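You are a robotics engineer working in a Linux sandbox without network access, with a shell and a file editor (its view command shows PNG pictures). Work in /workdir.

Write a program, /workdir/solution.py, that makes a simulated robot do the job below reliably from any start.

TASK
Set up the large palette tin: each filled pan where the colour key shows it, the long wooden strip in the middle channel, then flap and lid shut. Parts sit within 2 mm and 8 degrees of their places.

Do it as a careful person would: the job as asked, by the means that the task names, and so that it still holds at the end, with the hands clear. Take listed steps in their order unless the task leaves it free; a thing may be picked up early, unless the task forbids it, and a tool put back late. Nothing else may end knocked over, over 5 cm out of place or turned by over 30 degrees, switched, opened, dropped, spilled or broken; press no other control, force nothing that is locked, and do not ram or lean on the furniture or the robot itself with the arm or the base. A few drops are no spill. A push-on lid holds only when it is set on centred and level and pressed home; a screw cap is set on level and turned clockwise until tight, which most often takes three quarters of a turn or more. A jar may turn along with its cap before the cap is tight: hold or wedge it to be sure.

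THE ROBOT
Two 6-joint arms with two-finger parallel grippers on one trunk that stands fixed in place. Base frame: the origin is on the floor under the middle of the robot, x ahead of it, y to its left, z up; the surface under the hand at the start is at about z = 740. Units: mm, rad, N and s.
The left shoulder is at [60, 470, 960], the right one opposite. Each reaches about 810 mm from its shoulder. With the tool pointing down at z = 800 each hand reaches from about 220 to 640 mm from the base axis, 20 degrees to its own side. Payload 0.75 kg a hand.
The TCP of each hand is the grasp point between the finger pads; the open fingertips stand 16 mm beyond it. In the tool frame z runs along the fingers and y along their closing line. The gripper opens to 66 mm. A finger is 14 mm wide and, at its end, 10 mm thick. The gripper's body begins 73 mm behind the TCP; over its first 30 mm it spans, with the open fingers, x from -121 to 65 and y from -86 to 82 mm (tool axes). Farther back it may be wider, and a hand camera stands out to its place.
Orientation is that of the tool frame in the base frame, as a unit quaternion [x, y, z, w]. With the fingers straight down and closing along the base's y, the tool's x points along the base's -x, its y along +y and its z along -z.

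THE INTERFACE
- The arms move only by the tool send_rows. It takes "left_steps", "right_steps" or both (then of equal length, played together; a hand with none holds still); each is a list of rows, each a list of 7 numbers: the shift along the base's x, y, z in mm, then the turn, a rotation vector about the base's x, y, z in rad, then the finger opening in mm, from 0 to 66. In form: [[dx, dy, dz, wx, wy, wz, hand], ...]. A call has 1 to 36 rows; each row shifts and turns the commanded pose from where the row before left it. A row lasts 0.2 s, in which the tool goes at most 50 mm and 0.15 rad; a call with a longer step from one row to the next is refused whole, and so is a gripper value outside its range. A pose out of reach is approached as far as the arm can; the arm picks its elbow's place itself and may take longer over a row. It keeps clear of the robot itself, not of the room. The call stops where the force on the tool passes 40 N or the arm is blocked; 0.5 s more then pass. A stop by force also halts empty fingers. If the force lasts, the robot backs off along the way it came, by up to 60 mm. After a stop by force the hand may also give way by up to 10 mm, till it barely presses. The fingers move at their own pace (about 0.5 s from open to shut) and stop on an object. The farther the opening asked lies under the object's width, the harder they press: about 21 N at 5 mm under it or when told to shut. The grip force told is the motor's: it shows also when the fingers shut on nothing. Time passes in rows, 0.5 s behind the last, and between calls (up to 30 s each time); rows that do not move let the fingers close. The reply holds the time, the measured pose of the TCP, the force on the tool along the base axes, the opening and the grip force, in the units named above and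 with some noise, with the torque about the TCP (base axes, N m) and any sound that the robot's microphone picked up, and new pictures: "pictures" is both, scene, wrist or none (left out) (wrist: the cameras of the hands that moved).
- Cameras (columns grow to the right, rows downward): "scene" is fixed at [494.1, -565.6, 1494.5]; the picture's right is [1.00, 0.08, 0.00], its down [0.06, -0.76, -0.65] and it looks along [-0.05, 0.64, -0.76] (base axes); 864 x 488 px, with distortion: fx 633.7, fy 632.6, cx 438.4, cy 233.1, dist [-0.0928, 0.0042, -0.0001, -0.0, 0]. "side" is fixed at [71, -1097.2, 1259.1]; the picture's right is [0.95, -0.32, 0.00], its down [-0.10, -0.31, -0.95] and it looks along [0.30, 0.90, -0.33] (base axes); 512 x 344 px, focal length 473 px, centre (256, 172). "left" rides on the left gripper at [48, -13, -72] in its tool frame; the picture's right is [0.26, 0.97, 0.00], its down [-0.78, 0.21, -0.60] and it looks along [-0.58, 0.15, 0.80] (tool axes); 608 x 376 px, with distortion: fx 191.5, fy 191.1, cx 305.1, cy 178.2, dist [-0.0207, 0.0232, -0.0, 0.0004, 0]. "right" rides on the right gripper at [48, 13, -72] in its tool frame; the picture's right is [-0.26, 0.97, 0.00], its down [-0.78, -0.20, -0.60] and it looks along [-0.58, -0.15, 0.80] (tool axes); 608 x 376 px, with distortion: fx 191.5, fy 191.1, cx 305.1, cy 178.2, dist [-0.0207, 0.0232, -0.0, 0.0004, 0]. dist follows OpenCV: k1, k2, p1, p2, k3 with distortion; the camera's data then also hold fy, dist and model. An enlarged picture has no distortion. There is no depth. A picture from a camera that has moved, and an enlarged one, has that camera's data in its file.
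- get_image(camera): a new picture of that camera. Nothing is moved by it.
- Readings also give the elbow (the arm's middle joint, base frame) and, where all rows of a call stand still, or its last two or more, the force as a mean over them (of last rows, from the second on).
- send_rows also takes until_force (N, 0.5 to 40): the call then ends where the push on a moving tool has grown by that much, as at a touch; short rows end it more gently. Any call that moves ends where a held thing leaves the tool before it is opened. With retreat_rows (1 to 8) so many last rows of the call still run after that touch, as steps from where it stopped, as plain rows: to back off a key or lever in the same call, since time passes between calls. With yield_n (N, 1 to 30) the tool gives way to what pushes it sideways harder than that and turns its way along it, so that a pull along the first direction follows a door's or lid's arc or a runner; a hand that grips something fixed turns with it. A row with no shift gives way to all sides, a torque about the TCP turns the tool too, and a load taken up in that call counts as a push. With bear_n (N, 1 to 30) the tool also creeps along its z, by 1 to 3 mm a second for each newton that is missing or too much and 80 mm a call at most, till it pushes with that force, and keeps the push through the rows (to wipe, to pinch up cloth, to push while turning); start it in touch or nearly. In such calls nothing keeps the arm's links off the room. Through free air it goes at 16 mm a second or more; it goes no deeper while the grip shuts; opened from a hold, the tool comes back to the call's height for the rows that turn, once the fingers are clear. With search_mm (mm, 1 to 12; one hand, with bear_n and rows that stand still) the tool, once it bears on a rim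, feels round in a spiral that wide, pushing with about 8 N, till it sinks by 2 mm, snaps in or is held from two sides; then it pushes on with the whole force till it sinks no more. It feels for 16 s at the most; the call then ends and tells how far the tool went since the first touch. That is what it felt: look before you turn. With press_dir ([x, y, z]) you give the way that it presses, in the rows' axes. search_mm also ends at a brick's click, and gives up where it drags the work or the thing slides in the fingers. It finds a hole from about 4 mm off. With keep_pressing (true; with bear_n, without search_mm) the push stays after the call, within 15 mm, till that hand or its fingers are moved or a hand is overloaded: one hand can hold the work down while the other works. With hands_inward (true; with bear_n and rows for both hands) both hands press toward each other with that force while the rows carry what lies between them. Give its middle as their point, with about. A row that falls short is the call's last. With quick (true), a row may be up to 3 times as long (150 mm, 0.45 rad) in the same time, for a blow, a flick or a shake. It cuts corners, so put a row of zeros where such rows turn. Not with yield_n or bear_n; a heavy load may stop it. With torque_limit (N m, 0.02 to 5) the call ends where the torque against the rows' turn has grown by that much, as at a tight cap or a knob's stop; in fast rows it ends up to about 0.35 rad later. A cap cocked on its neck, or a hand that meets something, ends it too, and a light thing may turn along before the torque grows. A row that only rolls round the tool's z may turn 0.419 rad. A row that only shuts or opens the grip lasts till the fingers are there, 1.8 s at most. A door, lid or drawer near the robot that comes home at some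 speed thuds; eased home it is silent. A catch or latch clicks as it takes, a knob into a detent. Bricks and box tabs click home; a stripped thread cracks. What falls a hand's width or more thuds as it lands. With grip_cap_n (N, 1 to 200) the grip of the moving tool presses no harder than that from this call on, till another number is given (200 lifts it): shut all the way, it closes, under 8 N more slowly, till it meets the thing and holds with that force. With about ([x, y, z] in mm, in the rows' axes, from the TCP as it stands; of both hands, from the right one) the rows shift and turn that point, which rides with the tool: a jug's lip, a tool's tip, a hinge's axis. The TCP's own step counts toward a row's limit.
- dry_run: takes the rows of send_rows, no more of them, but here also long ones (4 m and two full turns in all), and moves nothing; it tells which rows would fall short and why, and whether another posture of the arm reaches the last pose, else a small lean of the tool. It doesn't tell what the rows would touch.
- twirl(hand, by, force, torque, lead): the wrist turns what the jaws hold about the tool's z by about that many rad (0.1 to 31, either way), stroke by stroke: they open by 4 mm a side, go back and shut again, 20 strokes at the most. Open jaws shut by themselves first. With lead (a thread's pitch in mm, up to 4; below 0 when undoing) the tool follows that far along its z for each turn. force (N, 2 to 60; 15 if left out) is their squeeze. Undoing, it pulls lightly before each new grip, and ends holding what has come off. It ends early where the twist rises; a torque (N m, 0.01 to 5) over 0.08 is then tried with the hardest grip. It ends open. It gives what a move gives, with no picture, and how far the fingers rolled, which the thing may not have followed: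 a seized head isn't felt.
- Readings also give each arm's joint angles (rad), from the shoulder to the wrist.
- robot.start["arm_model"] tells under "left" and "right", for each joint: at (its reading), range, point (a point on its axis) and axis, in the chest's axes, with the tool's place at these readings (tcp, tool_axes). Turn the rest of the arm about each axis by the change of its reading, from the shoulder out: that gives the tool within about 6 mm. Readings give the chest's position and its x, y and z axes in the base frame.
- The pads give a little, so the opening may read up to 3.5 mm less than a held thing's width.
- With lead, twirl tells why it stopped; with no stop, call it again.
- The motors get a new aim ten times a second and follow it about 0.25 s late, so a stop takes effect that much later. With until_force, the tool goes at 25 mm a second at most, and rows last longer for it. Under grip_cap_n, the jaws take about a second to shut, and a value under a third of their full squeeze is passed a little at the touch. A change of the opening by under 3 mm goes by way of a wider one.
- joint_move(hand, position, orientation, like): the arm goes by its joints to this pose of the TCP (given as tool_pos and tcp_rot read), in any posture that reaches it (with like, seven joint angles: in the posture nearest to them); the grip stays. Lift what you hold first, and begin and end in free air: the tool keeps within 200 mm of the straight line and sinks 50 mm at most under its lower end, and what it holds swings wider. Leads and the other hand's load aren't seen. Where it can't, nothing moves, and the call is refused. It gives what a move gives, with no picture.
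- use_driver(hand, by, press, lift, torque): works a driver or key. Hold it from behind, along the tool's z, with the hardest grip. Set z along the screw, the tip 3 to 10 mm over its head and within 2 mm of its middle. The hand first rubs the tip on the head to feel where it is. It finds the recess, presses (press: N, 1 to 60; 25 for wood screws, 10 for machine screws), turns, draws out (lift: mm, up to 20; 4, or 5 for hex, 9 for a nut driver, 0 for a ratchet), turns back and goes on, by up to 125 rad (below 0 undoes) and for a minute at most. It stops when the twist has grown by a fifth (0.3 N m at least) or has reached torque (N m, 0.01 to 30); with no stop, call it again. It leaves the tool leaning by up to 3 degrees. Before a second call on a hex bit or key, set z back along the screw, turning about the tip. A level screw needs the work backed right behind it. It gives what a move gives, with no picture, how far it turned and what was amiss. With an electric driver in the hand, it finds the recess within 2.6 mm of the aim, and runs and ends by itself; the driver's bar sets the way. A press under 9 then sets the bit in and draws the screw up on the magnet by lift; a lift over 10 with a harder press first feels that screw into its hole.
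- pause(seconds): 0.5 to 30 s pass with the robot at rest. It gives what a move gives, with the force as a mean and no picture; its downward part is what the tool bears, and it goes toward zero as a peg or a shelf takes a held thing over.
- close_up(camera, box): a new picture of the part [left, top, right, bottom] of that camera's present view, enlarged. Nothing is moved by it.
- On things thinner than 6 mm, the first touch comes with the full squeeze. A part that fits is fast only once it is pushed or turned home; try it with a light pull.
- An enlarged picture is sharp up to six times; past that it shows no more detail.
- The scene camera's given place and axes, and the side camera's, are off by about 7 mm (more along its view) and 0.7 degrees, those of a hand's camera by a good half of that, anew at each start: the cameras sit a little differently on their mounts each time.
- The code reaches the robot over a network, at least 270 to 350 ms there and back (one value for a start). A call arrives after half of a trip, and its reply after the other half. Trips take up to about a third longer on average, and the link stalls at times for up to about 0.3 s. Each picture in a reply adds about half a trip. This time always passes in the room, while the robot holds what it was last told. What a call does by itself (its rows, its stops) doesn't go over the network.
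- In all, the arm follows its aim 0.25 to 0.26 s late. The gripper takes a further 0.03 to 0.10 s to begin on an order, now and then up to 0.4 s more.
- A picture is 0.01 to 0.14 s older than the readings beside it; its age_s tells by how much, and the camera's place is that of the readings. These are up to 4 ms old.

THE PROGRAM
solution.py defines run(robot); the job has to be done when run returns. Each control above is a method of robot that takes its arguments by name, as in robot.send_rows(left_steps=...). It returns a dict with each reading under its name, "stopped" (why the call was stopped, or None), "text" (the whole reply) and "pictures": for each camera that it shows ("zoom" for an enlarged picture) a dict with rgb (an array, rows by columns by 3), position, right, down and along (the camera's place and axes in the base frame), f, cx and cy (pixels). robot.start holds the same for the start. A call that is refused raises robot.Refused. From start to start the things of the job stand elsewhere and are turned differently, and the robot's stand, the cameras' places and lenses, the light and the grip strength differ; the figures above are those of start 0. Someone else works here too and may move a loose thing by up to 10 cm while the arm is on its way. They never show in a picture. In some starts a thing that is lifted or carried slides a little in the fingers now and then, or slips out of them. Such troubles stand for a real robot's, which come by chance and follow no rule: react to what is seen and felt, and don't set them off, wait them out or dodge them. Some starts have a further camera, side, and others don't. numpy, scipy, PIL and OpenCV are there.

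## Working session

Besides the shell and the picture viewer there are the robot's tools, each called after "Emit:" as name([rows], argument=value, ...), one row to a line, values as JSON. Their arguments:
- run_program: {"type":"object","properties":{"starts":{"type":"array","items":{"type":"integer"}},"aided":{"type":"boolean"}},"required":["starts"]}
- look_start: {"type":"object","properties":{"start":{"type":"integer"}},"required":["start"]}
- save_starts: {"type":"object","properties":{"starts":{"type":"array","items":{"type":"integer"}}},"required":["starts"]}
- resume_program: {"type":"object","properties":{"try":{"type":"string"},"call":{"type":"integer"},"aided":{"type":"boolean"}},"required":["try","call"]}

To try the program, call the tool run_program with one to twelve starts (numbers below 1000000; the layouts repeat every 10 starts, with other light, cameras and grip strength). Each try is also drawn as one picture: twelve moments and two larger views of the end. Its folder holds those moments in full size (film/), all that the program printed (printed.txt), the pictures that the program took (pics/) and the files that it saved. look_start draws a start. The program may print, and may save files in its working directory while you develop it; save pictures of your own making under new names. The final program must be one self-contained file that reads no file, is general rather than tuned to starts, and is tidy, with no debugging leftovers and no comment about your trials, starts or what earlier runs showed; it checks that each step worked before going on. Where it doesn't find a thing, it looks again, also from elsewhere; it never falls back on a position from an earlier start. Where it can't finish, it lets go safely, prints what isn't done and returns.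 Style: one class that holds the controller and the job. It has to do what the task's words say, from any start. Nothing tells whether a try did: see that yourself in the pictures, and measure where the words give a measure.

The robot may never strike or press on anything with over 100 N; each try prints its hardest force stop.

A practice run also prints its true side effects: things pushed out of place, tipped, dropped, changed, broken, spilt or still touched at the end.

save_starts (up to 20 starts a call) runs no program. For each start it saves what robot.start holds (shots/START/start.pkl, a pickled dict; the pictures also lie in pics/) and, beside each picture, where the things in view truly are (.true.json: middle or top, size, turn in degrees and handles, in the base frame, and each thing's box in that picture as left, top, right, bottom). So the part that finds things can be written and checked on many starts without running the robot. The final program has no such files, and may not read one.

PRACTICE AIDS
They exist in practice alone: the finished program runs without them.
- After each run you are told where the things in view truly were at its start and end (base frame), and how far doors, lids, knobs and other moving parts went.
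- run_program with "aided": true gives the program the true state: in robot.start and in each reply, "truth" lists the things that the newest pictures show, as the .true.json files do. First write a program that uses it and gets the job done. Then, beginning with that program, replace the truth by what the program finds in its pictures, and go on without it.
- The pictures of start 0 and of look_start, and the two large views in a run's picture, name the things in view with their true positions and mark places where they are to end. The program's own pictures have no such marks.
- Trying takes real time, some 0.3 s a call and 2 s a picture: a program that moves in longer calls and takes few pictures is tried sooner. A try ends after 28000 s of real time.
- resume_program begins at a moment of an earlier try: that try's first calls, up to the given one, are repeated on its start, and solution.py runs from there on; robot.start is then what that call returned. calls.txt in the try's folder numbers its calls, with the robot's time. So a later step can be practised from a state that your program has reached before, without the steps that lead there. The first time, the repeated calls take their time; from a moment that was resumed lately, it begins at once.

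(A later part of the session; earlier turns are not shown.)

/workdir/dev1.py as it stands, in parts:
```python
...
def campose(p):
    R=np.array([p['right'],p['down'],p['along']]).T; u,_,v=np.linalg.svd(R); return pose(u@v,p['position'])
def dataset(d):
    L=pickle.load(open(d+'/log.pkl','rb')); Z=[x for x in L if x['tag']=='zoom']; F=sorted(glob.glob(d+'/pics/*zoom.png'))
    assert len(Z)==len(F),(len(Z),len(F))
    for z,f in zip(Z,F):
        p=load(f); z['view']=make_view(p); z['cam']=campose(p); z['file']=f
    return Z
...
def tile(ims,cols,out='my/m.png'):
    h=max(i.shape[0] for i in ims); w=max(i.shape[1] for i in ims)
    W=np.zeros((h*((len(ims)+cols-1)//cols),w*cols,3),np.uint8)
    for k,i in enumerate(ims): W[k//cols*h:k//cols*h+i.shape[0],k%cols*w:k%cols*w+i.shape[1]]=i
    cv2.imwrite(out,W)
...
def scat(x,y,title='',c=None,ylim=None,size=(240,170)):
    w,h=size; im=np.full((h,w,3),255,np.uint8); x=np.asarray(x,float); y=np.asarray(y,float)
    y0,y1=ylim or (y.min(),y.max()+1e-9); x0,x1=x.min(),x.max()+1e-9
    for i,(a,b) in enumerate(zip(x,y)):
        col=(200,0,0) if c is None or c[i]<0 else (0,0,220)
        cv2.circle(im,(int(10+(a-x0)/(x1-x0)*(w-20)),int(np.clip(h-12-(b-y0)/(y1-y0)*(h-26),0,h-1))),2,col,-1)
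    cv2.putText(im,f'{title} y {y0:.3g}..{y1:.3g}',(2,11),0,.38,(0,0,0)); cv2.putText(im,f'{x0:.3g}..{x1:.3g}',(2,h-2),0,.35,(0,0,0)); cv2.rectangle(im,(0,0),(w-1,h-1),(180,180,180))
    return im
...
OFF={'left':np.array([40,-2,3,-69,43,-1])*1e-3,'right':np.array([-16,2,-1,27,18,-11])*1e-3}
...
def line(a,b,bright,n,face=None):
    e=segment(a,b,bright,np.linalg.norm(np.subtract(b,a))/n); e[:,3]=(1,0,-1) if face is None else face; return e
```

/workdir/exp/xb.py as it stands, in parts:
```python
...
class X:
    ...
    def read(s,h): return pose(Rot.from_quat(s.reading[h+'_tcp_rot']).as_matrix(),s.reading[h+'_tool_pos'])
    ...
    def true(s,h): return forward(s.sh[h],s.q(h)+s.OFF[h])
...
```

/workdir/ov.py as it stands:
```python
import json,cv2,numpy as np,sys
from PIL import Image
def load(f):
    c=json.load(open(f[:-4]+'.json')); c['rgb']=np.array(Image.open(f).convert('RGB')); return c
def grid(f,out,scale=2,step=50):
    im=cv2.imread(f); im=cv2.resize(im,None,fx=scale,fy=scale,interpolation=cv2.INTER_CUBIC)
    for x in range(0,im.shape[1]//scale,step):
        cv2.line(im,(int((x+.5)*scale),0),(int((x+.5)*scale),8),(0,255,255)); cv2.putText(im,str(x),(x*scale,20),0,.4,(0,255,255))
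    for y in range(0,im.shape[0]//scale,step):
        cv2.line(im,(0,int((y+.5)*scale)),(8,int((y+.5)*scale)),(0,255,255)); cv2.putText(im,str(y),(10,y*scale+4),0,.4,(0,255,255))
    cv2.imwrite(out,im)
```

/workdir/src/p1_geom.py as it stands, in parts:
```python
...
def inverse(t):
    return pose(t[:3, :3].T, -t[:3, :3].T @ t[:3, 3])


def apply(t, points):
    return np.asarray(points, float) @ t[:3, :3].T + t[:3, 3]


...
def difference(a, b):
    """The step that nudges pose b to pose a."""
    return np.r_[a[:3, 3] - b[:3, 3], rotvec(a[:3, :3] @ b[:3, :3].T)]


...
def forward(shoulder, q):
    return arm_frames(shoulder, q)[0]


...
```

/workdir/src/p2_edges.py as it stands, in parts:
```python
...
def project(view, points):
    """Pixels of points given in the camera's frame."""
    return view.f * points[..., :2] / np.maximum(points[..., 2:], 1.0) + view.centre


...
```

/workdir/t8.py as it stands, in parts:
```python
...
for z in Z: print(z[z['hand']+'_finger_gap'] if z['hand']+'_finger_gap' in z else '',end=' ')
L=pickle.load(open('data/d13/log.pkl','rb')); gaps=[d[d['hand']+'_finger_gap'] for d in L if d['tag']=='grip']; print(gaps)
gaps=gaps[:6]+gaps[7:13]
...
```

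View /workdir/my/m.png

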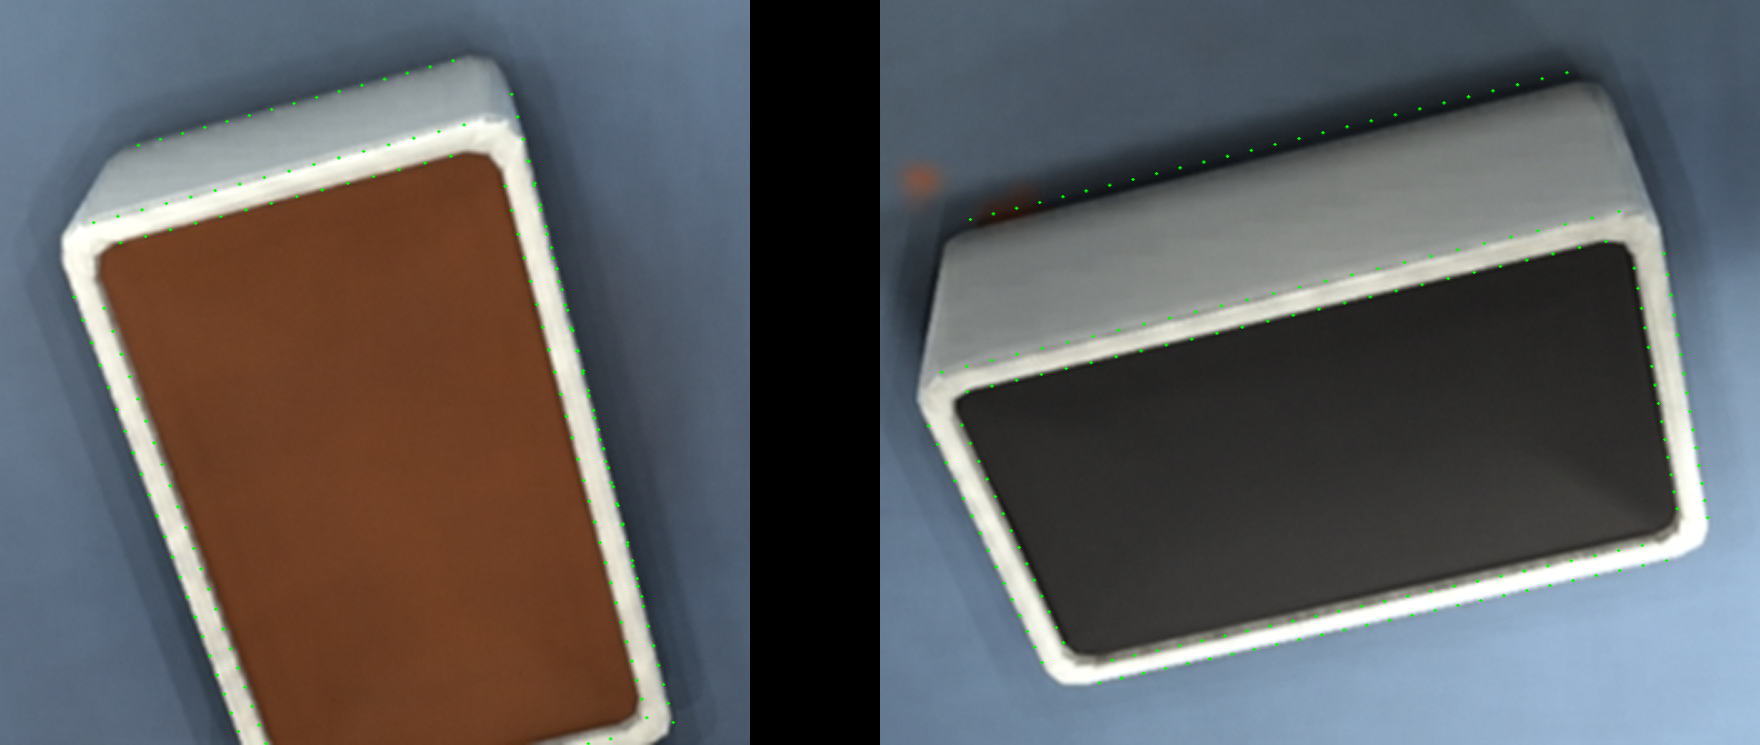

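```bash
cd /workdir; cat > t10.py <<'EOF'
exec(open('dev1.py').read())
ims=[]
for s in range(10):
    p=load(f'shots/{s}/pics/000_scene.png'); C=campose(p)
    X,Y=np.meshgrid(np.arange(150,800,1.7),np.arange(400,-520,-1.7)); P=apply(inverse(C),np.dstack([X,Y,np.full_like(X,745)]))
    K=np.array([[p['f'],0,p['cx']],[0,p['fy'],p['cy']],[0,0,1]]); u=cv2.projectPoints(P.reshape(-1,3),np.zeros(3),np.zeros(3),K,np.array(p['dist']))[0].reshape(*X.shape,2)
    im=cv2.remap(p['rgb'][...,::-1].copy(),u.astype(np.float32),None,cv2.INTER_LINEAR)
    for x in range(200,800,100): cv2.putText(im,str(x),(int((x-150)/1.7)-10,10),0,.35,(0,255,255)); cv2.line(im,(int((x-150)/1.7),12),(int((x-150)/1.7),18),(0,255,255))
    for y in range(-500,400,100): cv2.putText(im,str(y),(0,int((400-y)/1.7)+4),0,.35,(0,255,255))
    cv2.putText(im,str(s),(40,40),0,.8,(0,0,255),2); ims.append(im)
tile(ims,5)
EOF
python3 t10.py
```

```text
(no output)
```

View /workdir/my/m.png

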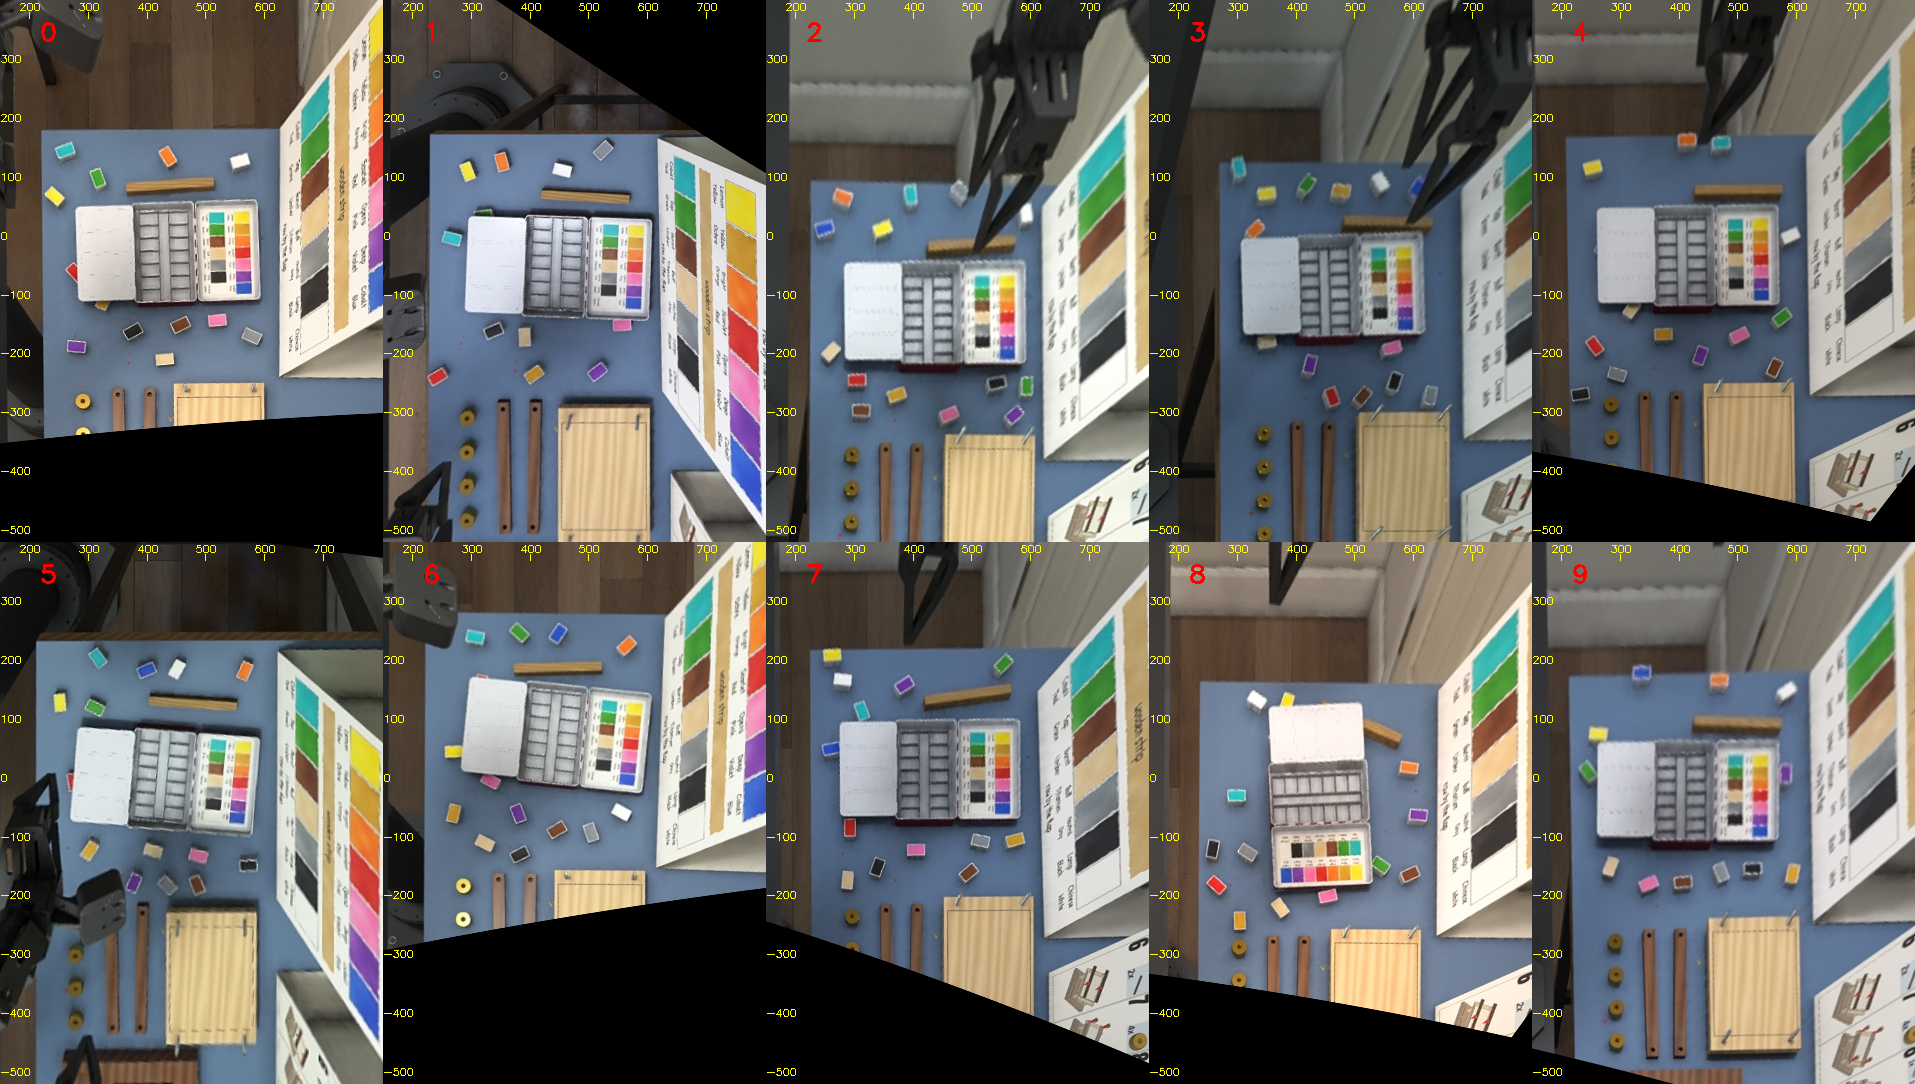

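```bash
cd /workdir; cat > t11.py <<'EOF'
exec(open('dev1.py').read())
L=[d for d in pickle.load(open('data/d13/log.pkl','rb')) if d['tag']=='app']
E=np.array([d['qc']-d['q'] for d in L])*1e3; Q=np.array([d['q'] for d in L])*1e3; C=np.array([d['qc'] for d in L])*1e3
ims=[]
for k in (0,2,3):
    s=slice(16*k,16*k+16)
    for j in range(6): ims.append(scat(C[s,j],E[s,j],f'p{k} j{j} e vs cmd',np.repeat([-1,1,-1,1],4)))
for j in range(6): ims.append(scat(np.arange(80),E[:,j],f'j{j} e vs n',np.tile(np.repeat([-1,1,-1,1],4),5)))
tile(ims,6)
print(E.reshape(5,4,4,6).std(2,ddof=1).mean(0))
EOF
python3 t11.py
```

```text
[[0.95 1.49 2.67 3.37 2.62 2.66]
 [1.12 3.26 5.13 2.91 4.08 2.9 ]
 [0.9  2.31 3.18 3.19 3.81 4.64]
 [1.42 1.44 3.23 3.92 2.38 4.27]]
```

View /workdir/my/m.png

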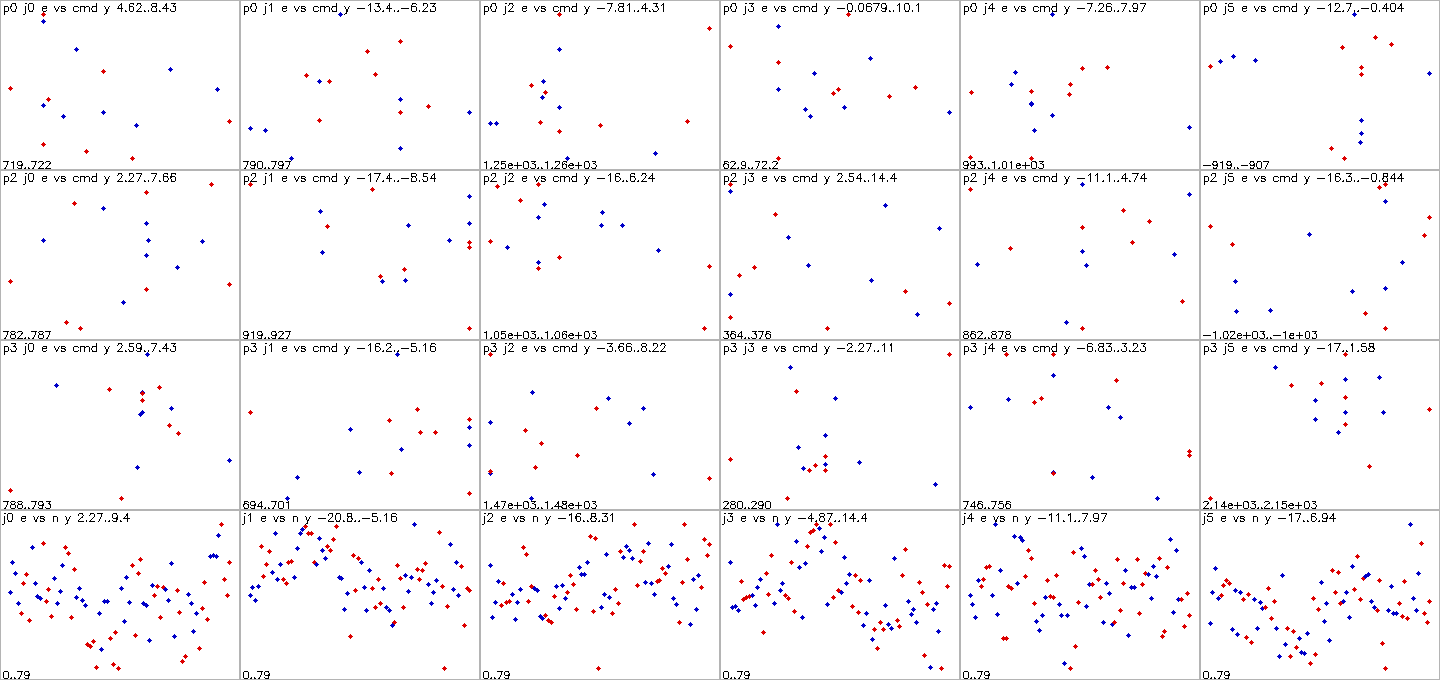

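```bash
cd /workdir; cat > t11.py <<'EOF'
exec(open('dev1.py').read())
L=[d for d in pickle.load(open('data/d13/log.pkl','rb')) if d['tag']=='app']
J=np.array([np.array(d['right_joint angles'])[[0,1,3,4,5,6]]-d['q'] for d in L])*1e3
print(J.mean(0),J.std(0))
for d in L[:32]:
    x=difference(d['aim'],forward(d['sh'],d['q'])); print(round(d['time'],1),x[:3],x[3:]*1e3,(d['qc']-d['q'])*1e3,d['right_ft_force'])
print(L[5]['text'][-500:])
EOF
python3 t11.py
```

```text
[-0.06 -0.14  0.84  0.06 -0.51 -0.71] [0.76 0.93 1.52 1.81 1.6  1.76]
73.6 [-1.59  4.98  6.74] [14.48 -5.51 11.14] [  6.01 -12.94   1.3    9.27  -1.54  -9.56] [0.3, 0.4, 2.5]
76.5 [0.85 6.76 8.67] [ 16.55 -15.47  10.2 ] [  7.49 -12.07  -7.45   3.16  -2.77  -4.38] [-4.6, -3.6, 2.4]
79.4 [0.74 6.35 8.77] [ 17.04 -15.26   5.57] [  6.96 -13.43  -4.88   3.34  -4.38  -0.4 ] [-4.6, -4.6, 1.3]
82.3 [-0.51  4.15  6.91] [10.19 -8.58  9.62] [  5.49 -11.98  -1.38   2.88   0.49  -5.46] [-1.6, -1.8, 3.6]
84.6 [-0.09  4.98  5.74] [13.1  -6.7   6.79] [ 4.97 -7.59 -5.54  6.7  -0.27 -4.97] [1.0, 0.0, 1.9]
86.8 [-1.04  4.67  6.38] [10.67 -6.87  7.73] [  6.44 -10.84  -1.72   4.31   0.56  -3.27] [-0.4, -1.0, 3.2]
89.0 [-0.81  5.26  6.61] [11.15 -6.92  7.32] [ 6.9  -9.6  -5.03  4.52  2.23 -2.4 ] [-0.1, -1.0, 2.7]
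91.3 [-0.27  4.16  5.76] [10.15 -5.5   5.54] [ 4.62 -8.1  -4.84  4.76  2.3  -3.  ] [-0.4, -0.2, 3.2]
94.8 [-0.99  6.08  6.74] [ 13.01 -10.06  16.54] [  8.23 -10.48  -3.54   4.77  -1.55 -10.67] [-1.7, -1.3, 2.8]
98.2 [-1.17  4.46  5.48] [ 6.4  -2.78  9.3 ] [ 6.44 -6.23 -7.81  3.53  7.97 -4.06] [1.5, 0.7, 3.6]
101.6 [0.59 5.96 7.51] [ 16.82 -12.87  14.19] [  5.82 -11.17  -4.91   5.9   -4.08 -11.38] [-6.1, -4.4, 1.5]
105.1 [-1.19  4.64  6.01] [11.47 -4.28  7.04] [ 5.71 -9.6  -2.71  7.    1.8  -4.48] [-0.2, -1.1, 3.0]
108.0 [-1.59  4.58  4.94] [  8.85 -11.38  13.56] [  8.43 -11.16   4.31  -0.07  -7.26  -5.55] [-0.2, -0.3, 3.3]
110.8 [-1.04  4.77  5.57] [14.96 -8.5  13.42] [  5.58 -11.58   3.08   7.8   -7.17 -11.92] [0.7, 0.4, 2.8]
113.7 [-0.29  5.26  6.42] [12.61 -8.49  8.66] [ 6.17 -9.31 -4.73  4.96 -0.35 -4.86] [-1.2, -1.0, 2.0]
116.5 [-0.97  4.85  5.77] [14.3  -4.48 12.75] [  4.8   -9.28  -2.29  10.14  -0.54 -12.74] [0.9, 0.8, 2.5]
123.0 [-2.24  4.06  6.71] [ 8.09 -3.91 11.53] [  6.68 -11.02  -2.67   3.72   6.38  -5.7 ] [1.3, 0.0, 2.3]
126.0 [-2.01  5.14  5.57] [15.8  -1.37  7.84] [  5.49  -7.81  -2.84  14.35   0.07 -10.43] [0.5, 0.3, 2.5]
128.8 [-1.54  4.65  5.55] [ 9.21 -3.05 10.4 ] [ 6.06 -6.24 -7.34  5.47  6.18 -6.15] [0.2, 0.0, 3.2]
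131.7 [-2.1   5.24  5.41] [ 9.79 -2.87 11.94] [ 7.34 -5.78 -7.58  6.4   5.76 -7.05] [1.6, -0.5, 2.3]
133.9 [-1.74  5.76  5.21] [11.11 -6.9  12.56] [ 8.24 -5.42 -7.07  4.83  0.98 -7.01] [-1.8, 0.0, 2.9]
136.2 [-1.81  5.56  5.77] [10.2  -4.69 10.11] [ 7.92 -6.2  -8.02  4.48  4.42 -3.78] [1.1, 1.4, 2.5]
138.5 [-0.67  5.15  6.04] [13.65 -4.08  8.92] [ 4.75 -6.21 -8.28  9.29  3.45 -8.76] [1.2, -0.3, 2.4]
140.9 [-0.82  5.25  6.52] [ 12.75 -11.22  10.75] [ 7.15 -9.4  -3.91  2.69 -2.63 -5.91] [0.3, 0.5, 2.0]
144.4 [-1.04  5.66  6.51] [18.4  -7.57  8.3 ] [  5.78  -9.62  -2.23  12.04  -5.03 -10.51] [-0.1, 0.0, 1.6]
147.8 [-0.19  6.15  5.99] [ 17.59 -12.61  14.68] [  6.22  -6.72  -5.96   8.58  -6.14 -15.15] [-2.0, -2.7, 3.0]
151.3 [-0.46  4.15  5.27] [10.93 -9.37  5.15] [ 5.59 -8.01 -2.1   1.85 -4.12 -1.55] [-0.5, 0.6, 3.0]
154.8 [-0.7   5.26  6.51] [15.62 -8.64 12.61] [  5.35  -8.92  -4.25   9.09  -1.83 -13.11] [0.1, 0.1, 2.3]
157.7 [-0.84  4.16  5.51] [13.96 -3.2   7.46] [  3.45  -7.65  -3.27  11.35   0.43 -10.44] [1.4, 0.4, 4.0]
160.6 [-1.28  3.87  4.98] [14.42 -3.33 10.38] [  3.35  -8.03  -0.32  13.24  -1.67 -15.17] [1.1, 1.0, 3.2]
163.4 [-1.13  4.27  4.84] [15.1  -2.34  6.32] [  3.6   -6.9   -1.89  13.52  -1.85 -10.87] [0.4, 0.2, 3.7]
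166.3 [-0.29  4.47  5.21] [15.71 -2.21  7.88] [  2.31  -5.42  -6.13  14.39   1.17 -13.65] [1.4, 0.5, 2.2]
tool_pos: [461.0, -109.2, 785.1]
right_tcp_rot: [0.712, -0.7, -0.024, -0.044]
right_ft_force: [-0.4, -1.0, 3.2]
right_mean force: [-0.45, -0.65, 2.19]
right_torque: [-0.02, -0.1, -0.02]
right_finger_gap: 29.8
right_finger_force: 0.1
right_joint angles: [0.712, 0.806, 0.0, 1.253, 0.065, 1.0, -0.908]
right_elbow: [256.8, -303.7, 1124.2]
right joints allow a turn about the tool's z of: [3.84, -2.094]
chest position: [-0.1, -0.1, 959.9]
chest axes: [[1.0, 0.0, 0.0], [0.0, 1.0, 0.0], [0.0, 0.0, 1.0]]
```

```bash
cd /workdir; cat > t12.py <<'EOF'
exec(open('dev1.py').read())
Z=dataset('data/d13')[12:18]
B=[((-25,-86,-105),(25,82,-73)),((38,-5,-92),(66,28,-66)),((-124,-24,-160),(-72,24,-105)),((-75,-20,-150),(-20,20,-130)),((-28,-28,-215),(28,28,-105)),((-25,-38,-73),(25,38,-40))]
ims=[]
for z in Z[1::2]+Z[0::2]:
    T=forward(z['sh'],z['q']+OFF['right']); v=z['view']; C=inverse(z['cam'])
    s=3 if v.size[0]<600 else 1.8
    im=cv2.resize(np.clip(v.rgb[...,::-1]*2,0,255).astype(np.uint8),None,fx=s,fy=s,interpolation=cv2.INTER_CUBIC)
    off=np.array([0,0]) 
    for lo,hi in B:
        P=np.array([[x,y,zz] for x in(lo[0],hi[0]) for y in(lo[1],hi[1]) for zz in(lo[2],hi[2])],float); u=((project(v,apply(C@T,P))+.5)*s).astype(int)
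        for i in range(8):
            for k in(1,2,4):
                if not i&k: cv2.line(im,tuple(u[i]),tuple(u[i|k]),(0,255,0),1)
    for y in(-15,15): cv2.circle(im,tuple(((project(v,apply(C@T,[2.7,y,17.5]))+.5)*s).astype(int)),3,(0,0,255),-1)
    c=((project(v,apply(C@T,[0,0,-90.]))+.5)*s).astype(int); y0=max(c[1]-280,0)
    ims.append(im[y0:y0+560,max(c[0]-310,0):c[0]+310])
tile(ims,3)
import glob
print({t['foot_top_z'][0] for f in glob.glob('shots/*/pics/*scene.true.json') for t in json.load(open(f))['things'] if 'foot_top_z' in t})
print({t['name'] for f in glob.glob('shots/*/pics/*.true.json') for t in json.load(open(f))['things']})
EOF
python3 t12.py
```

```text
{740.0}
{'filled pan', 'large palette tin', 'large tin flap', 'long wooden strip', 'thumb nut'}
```

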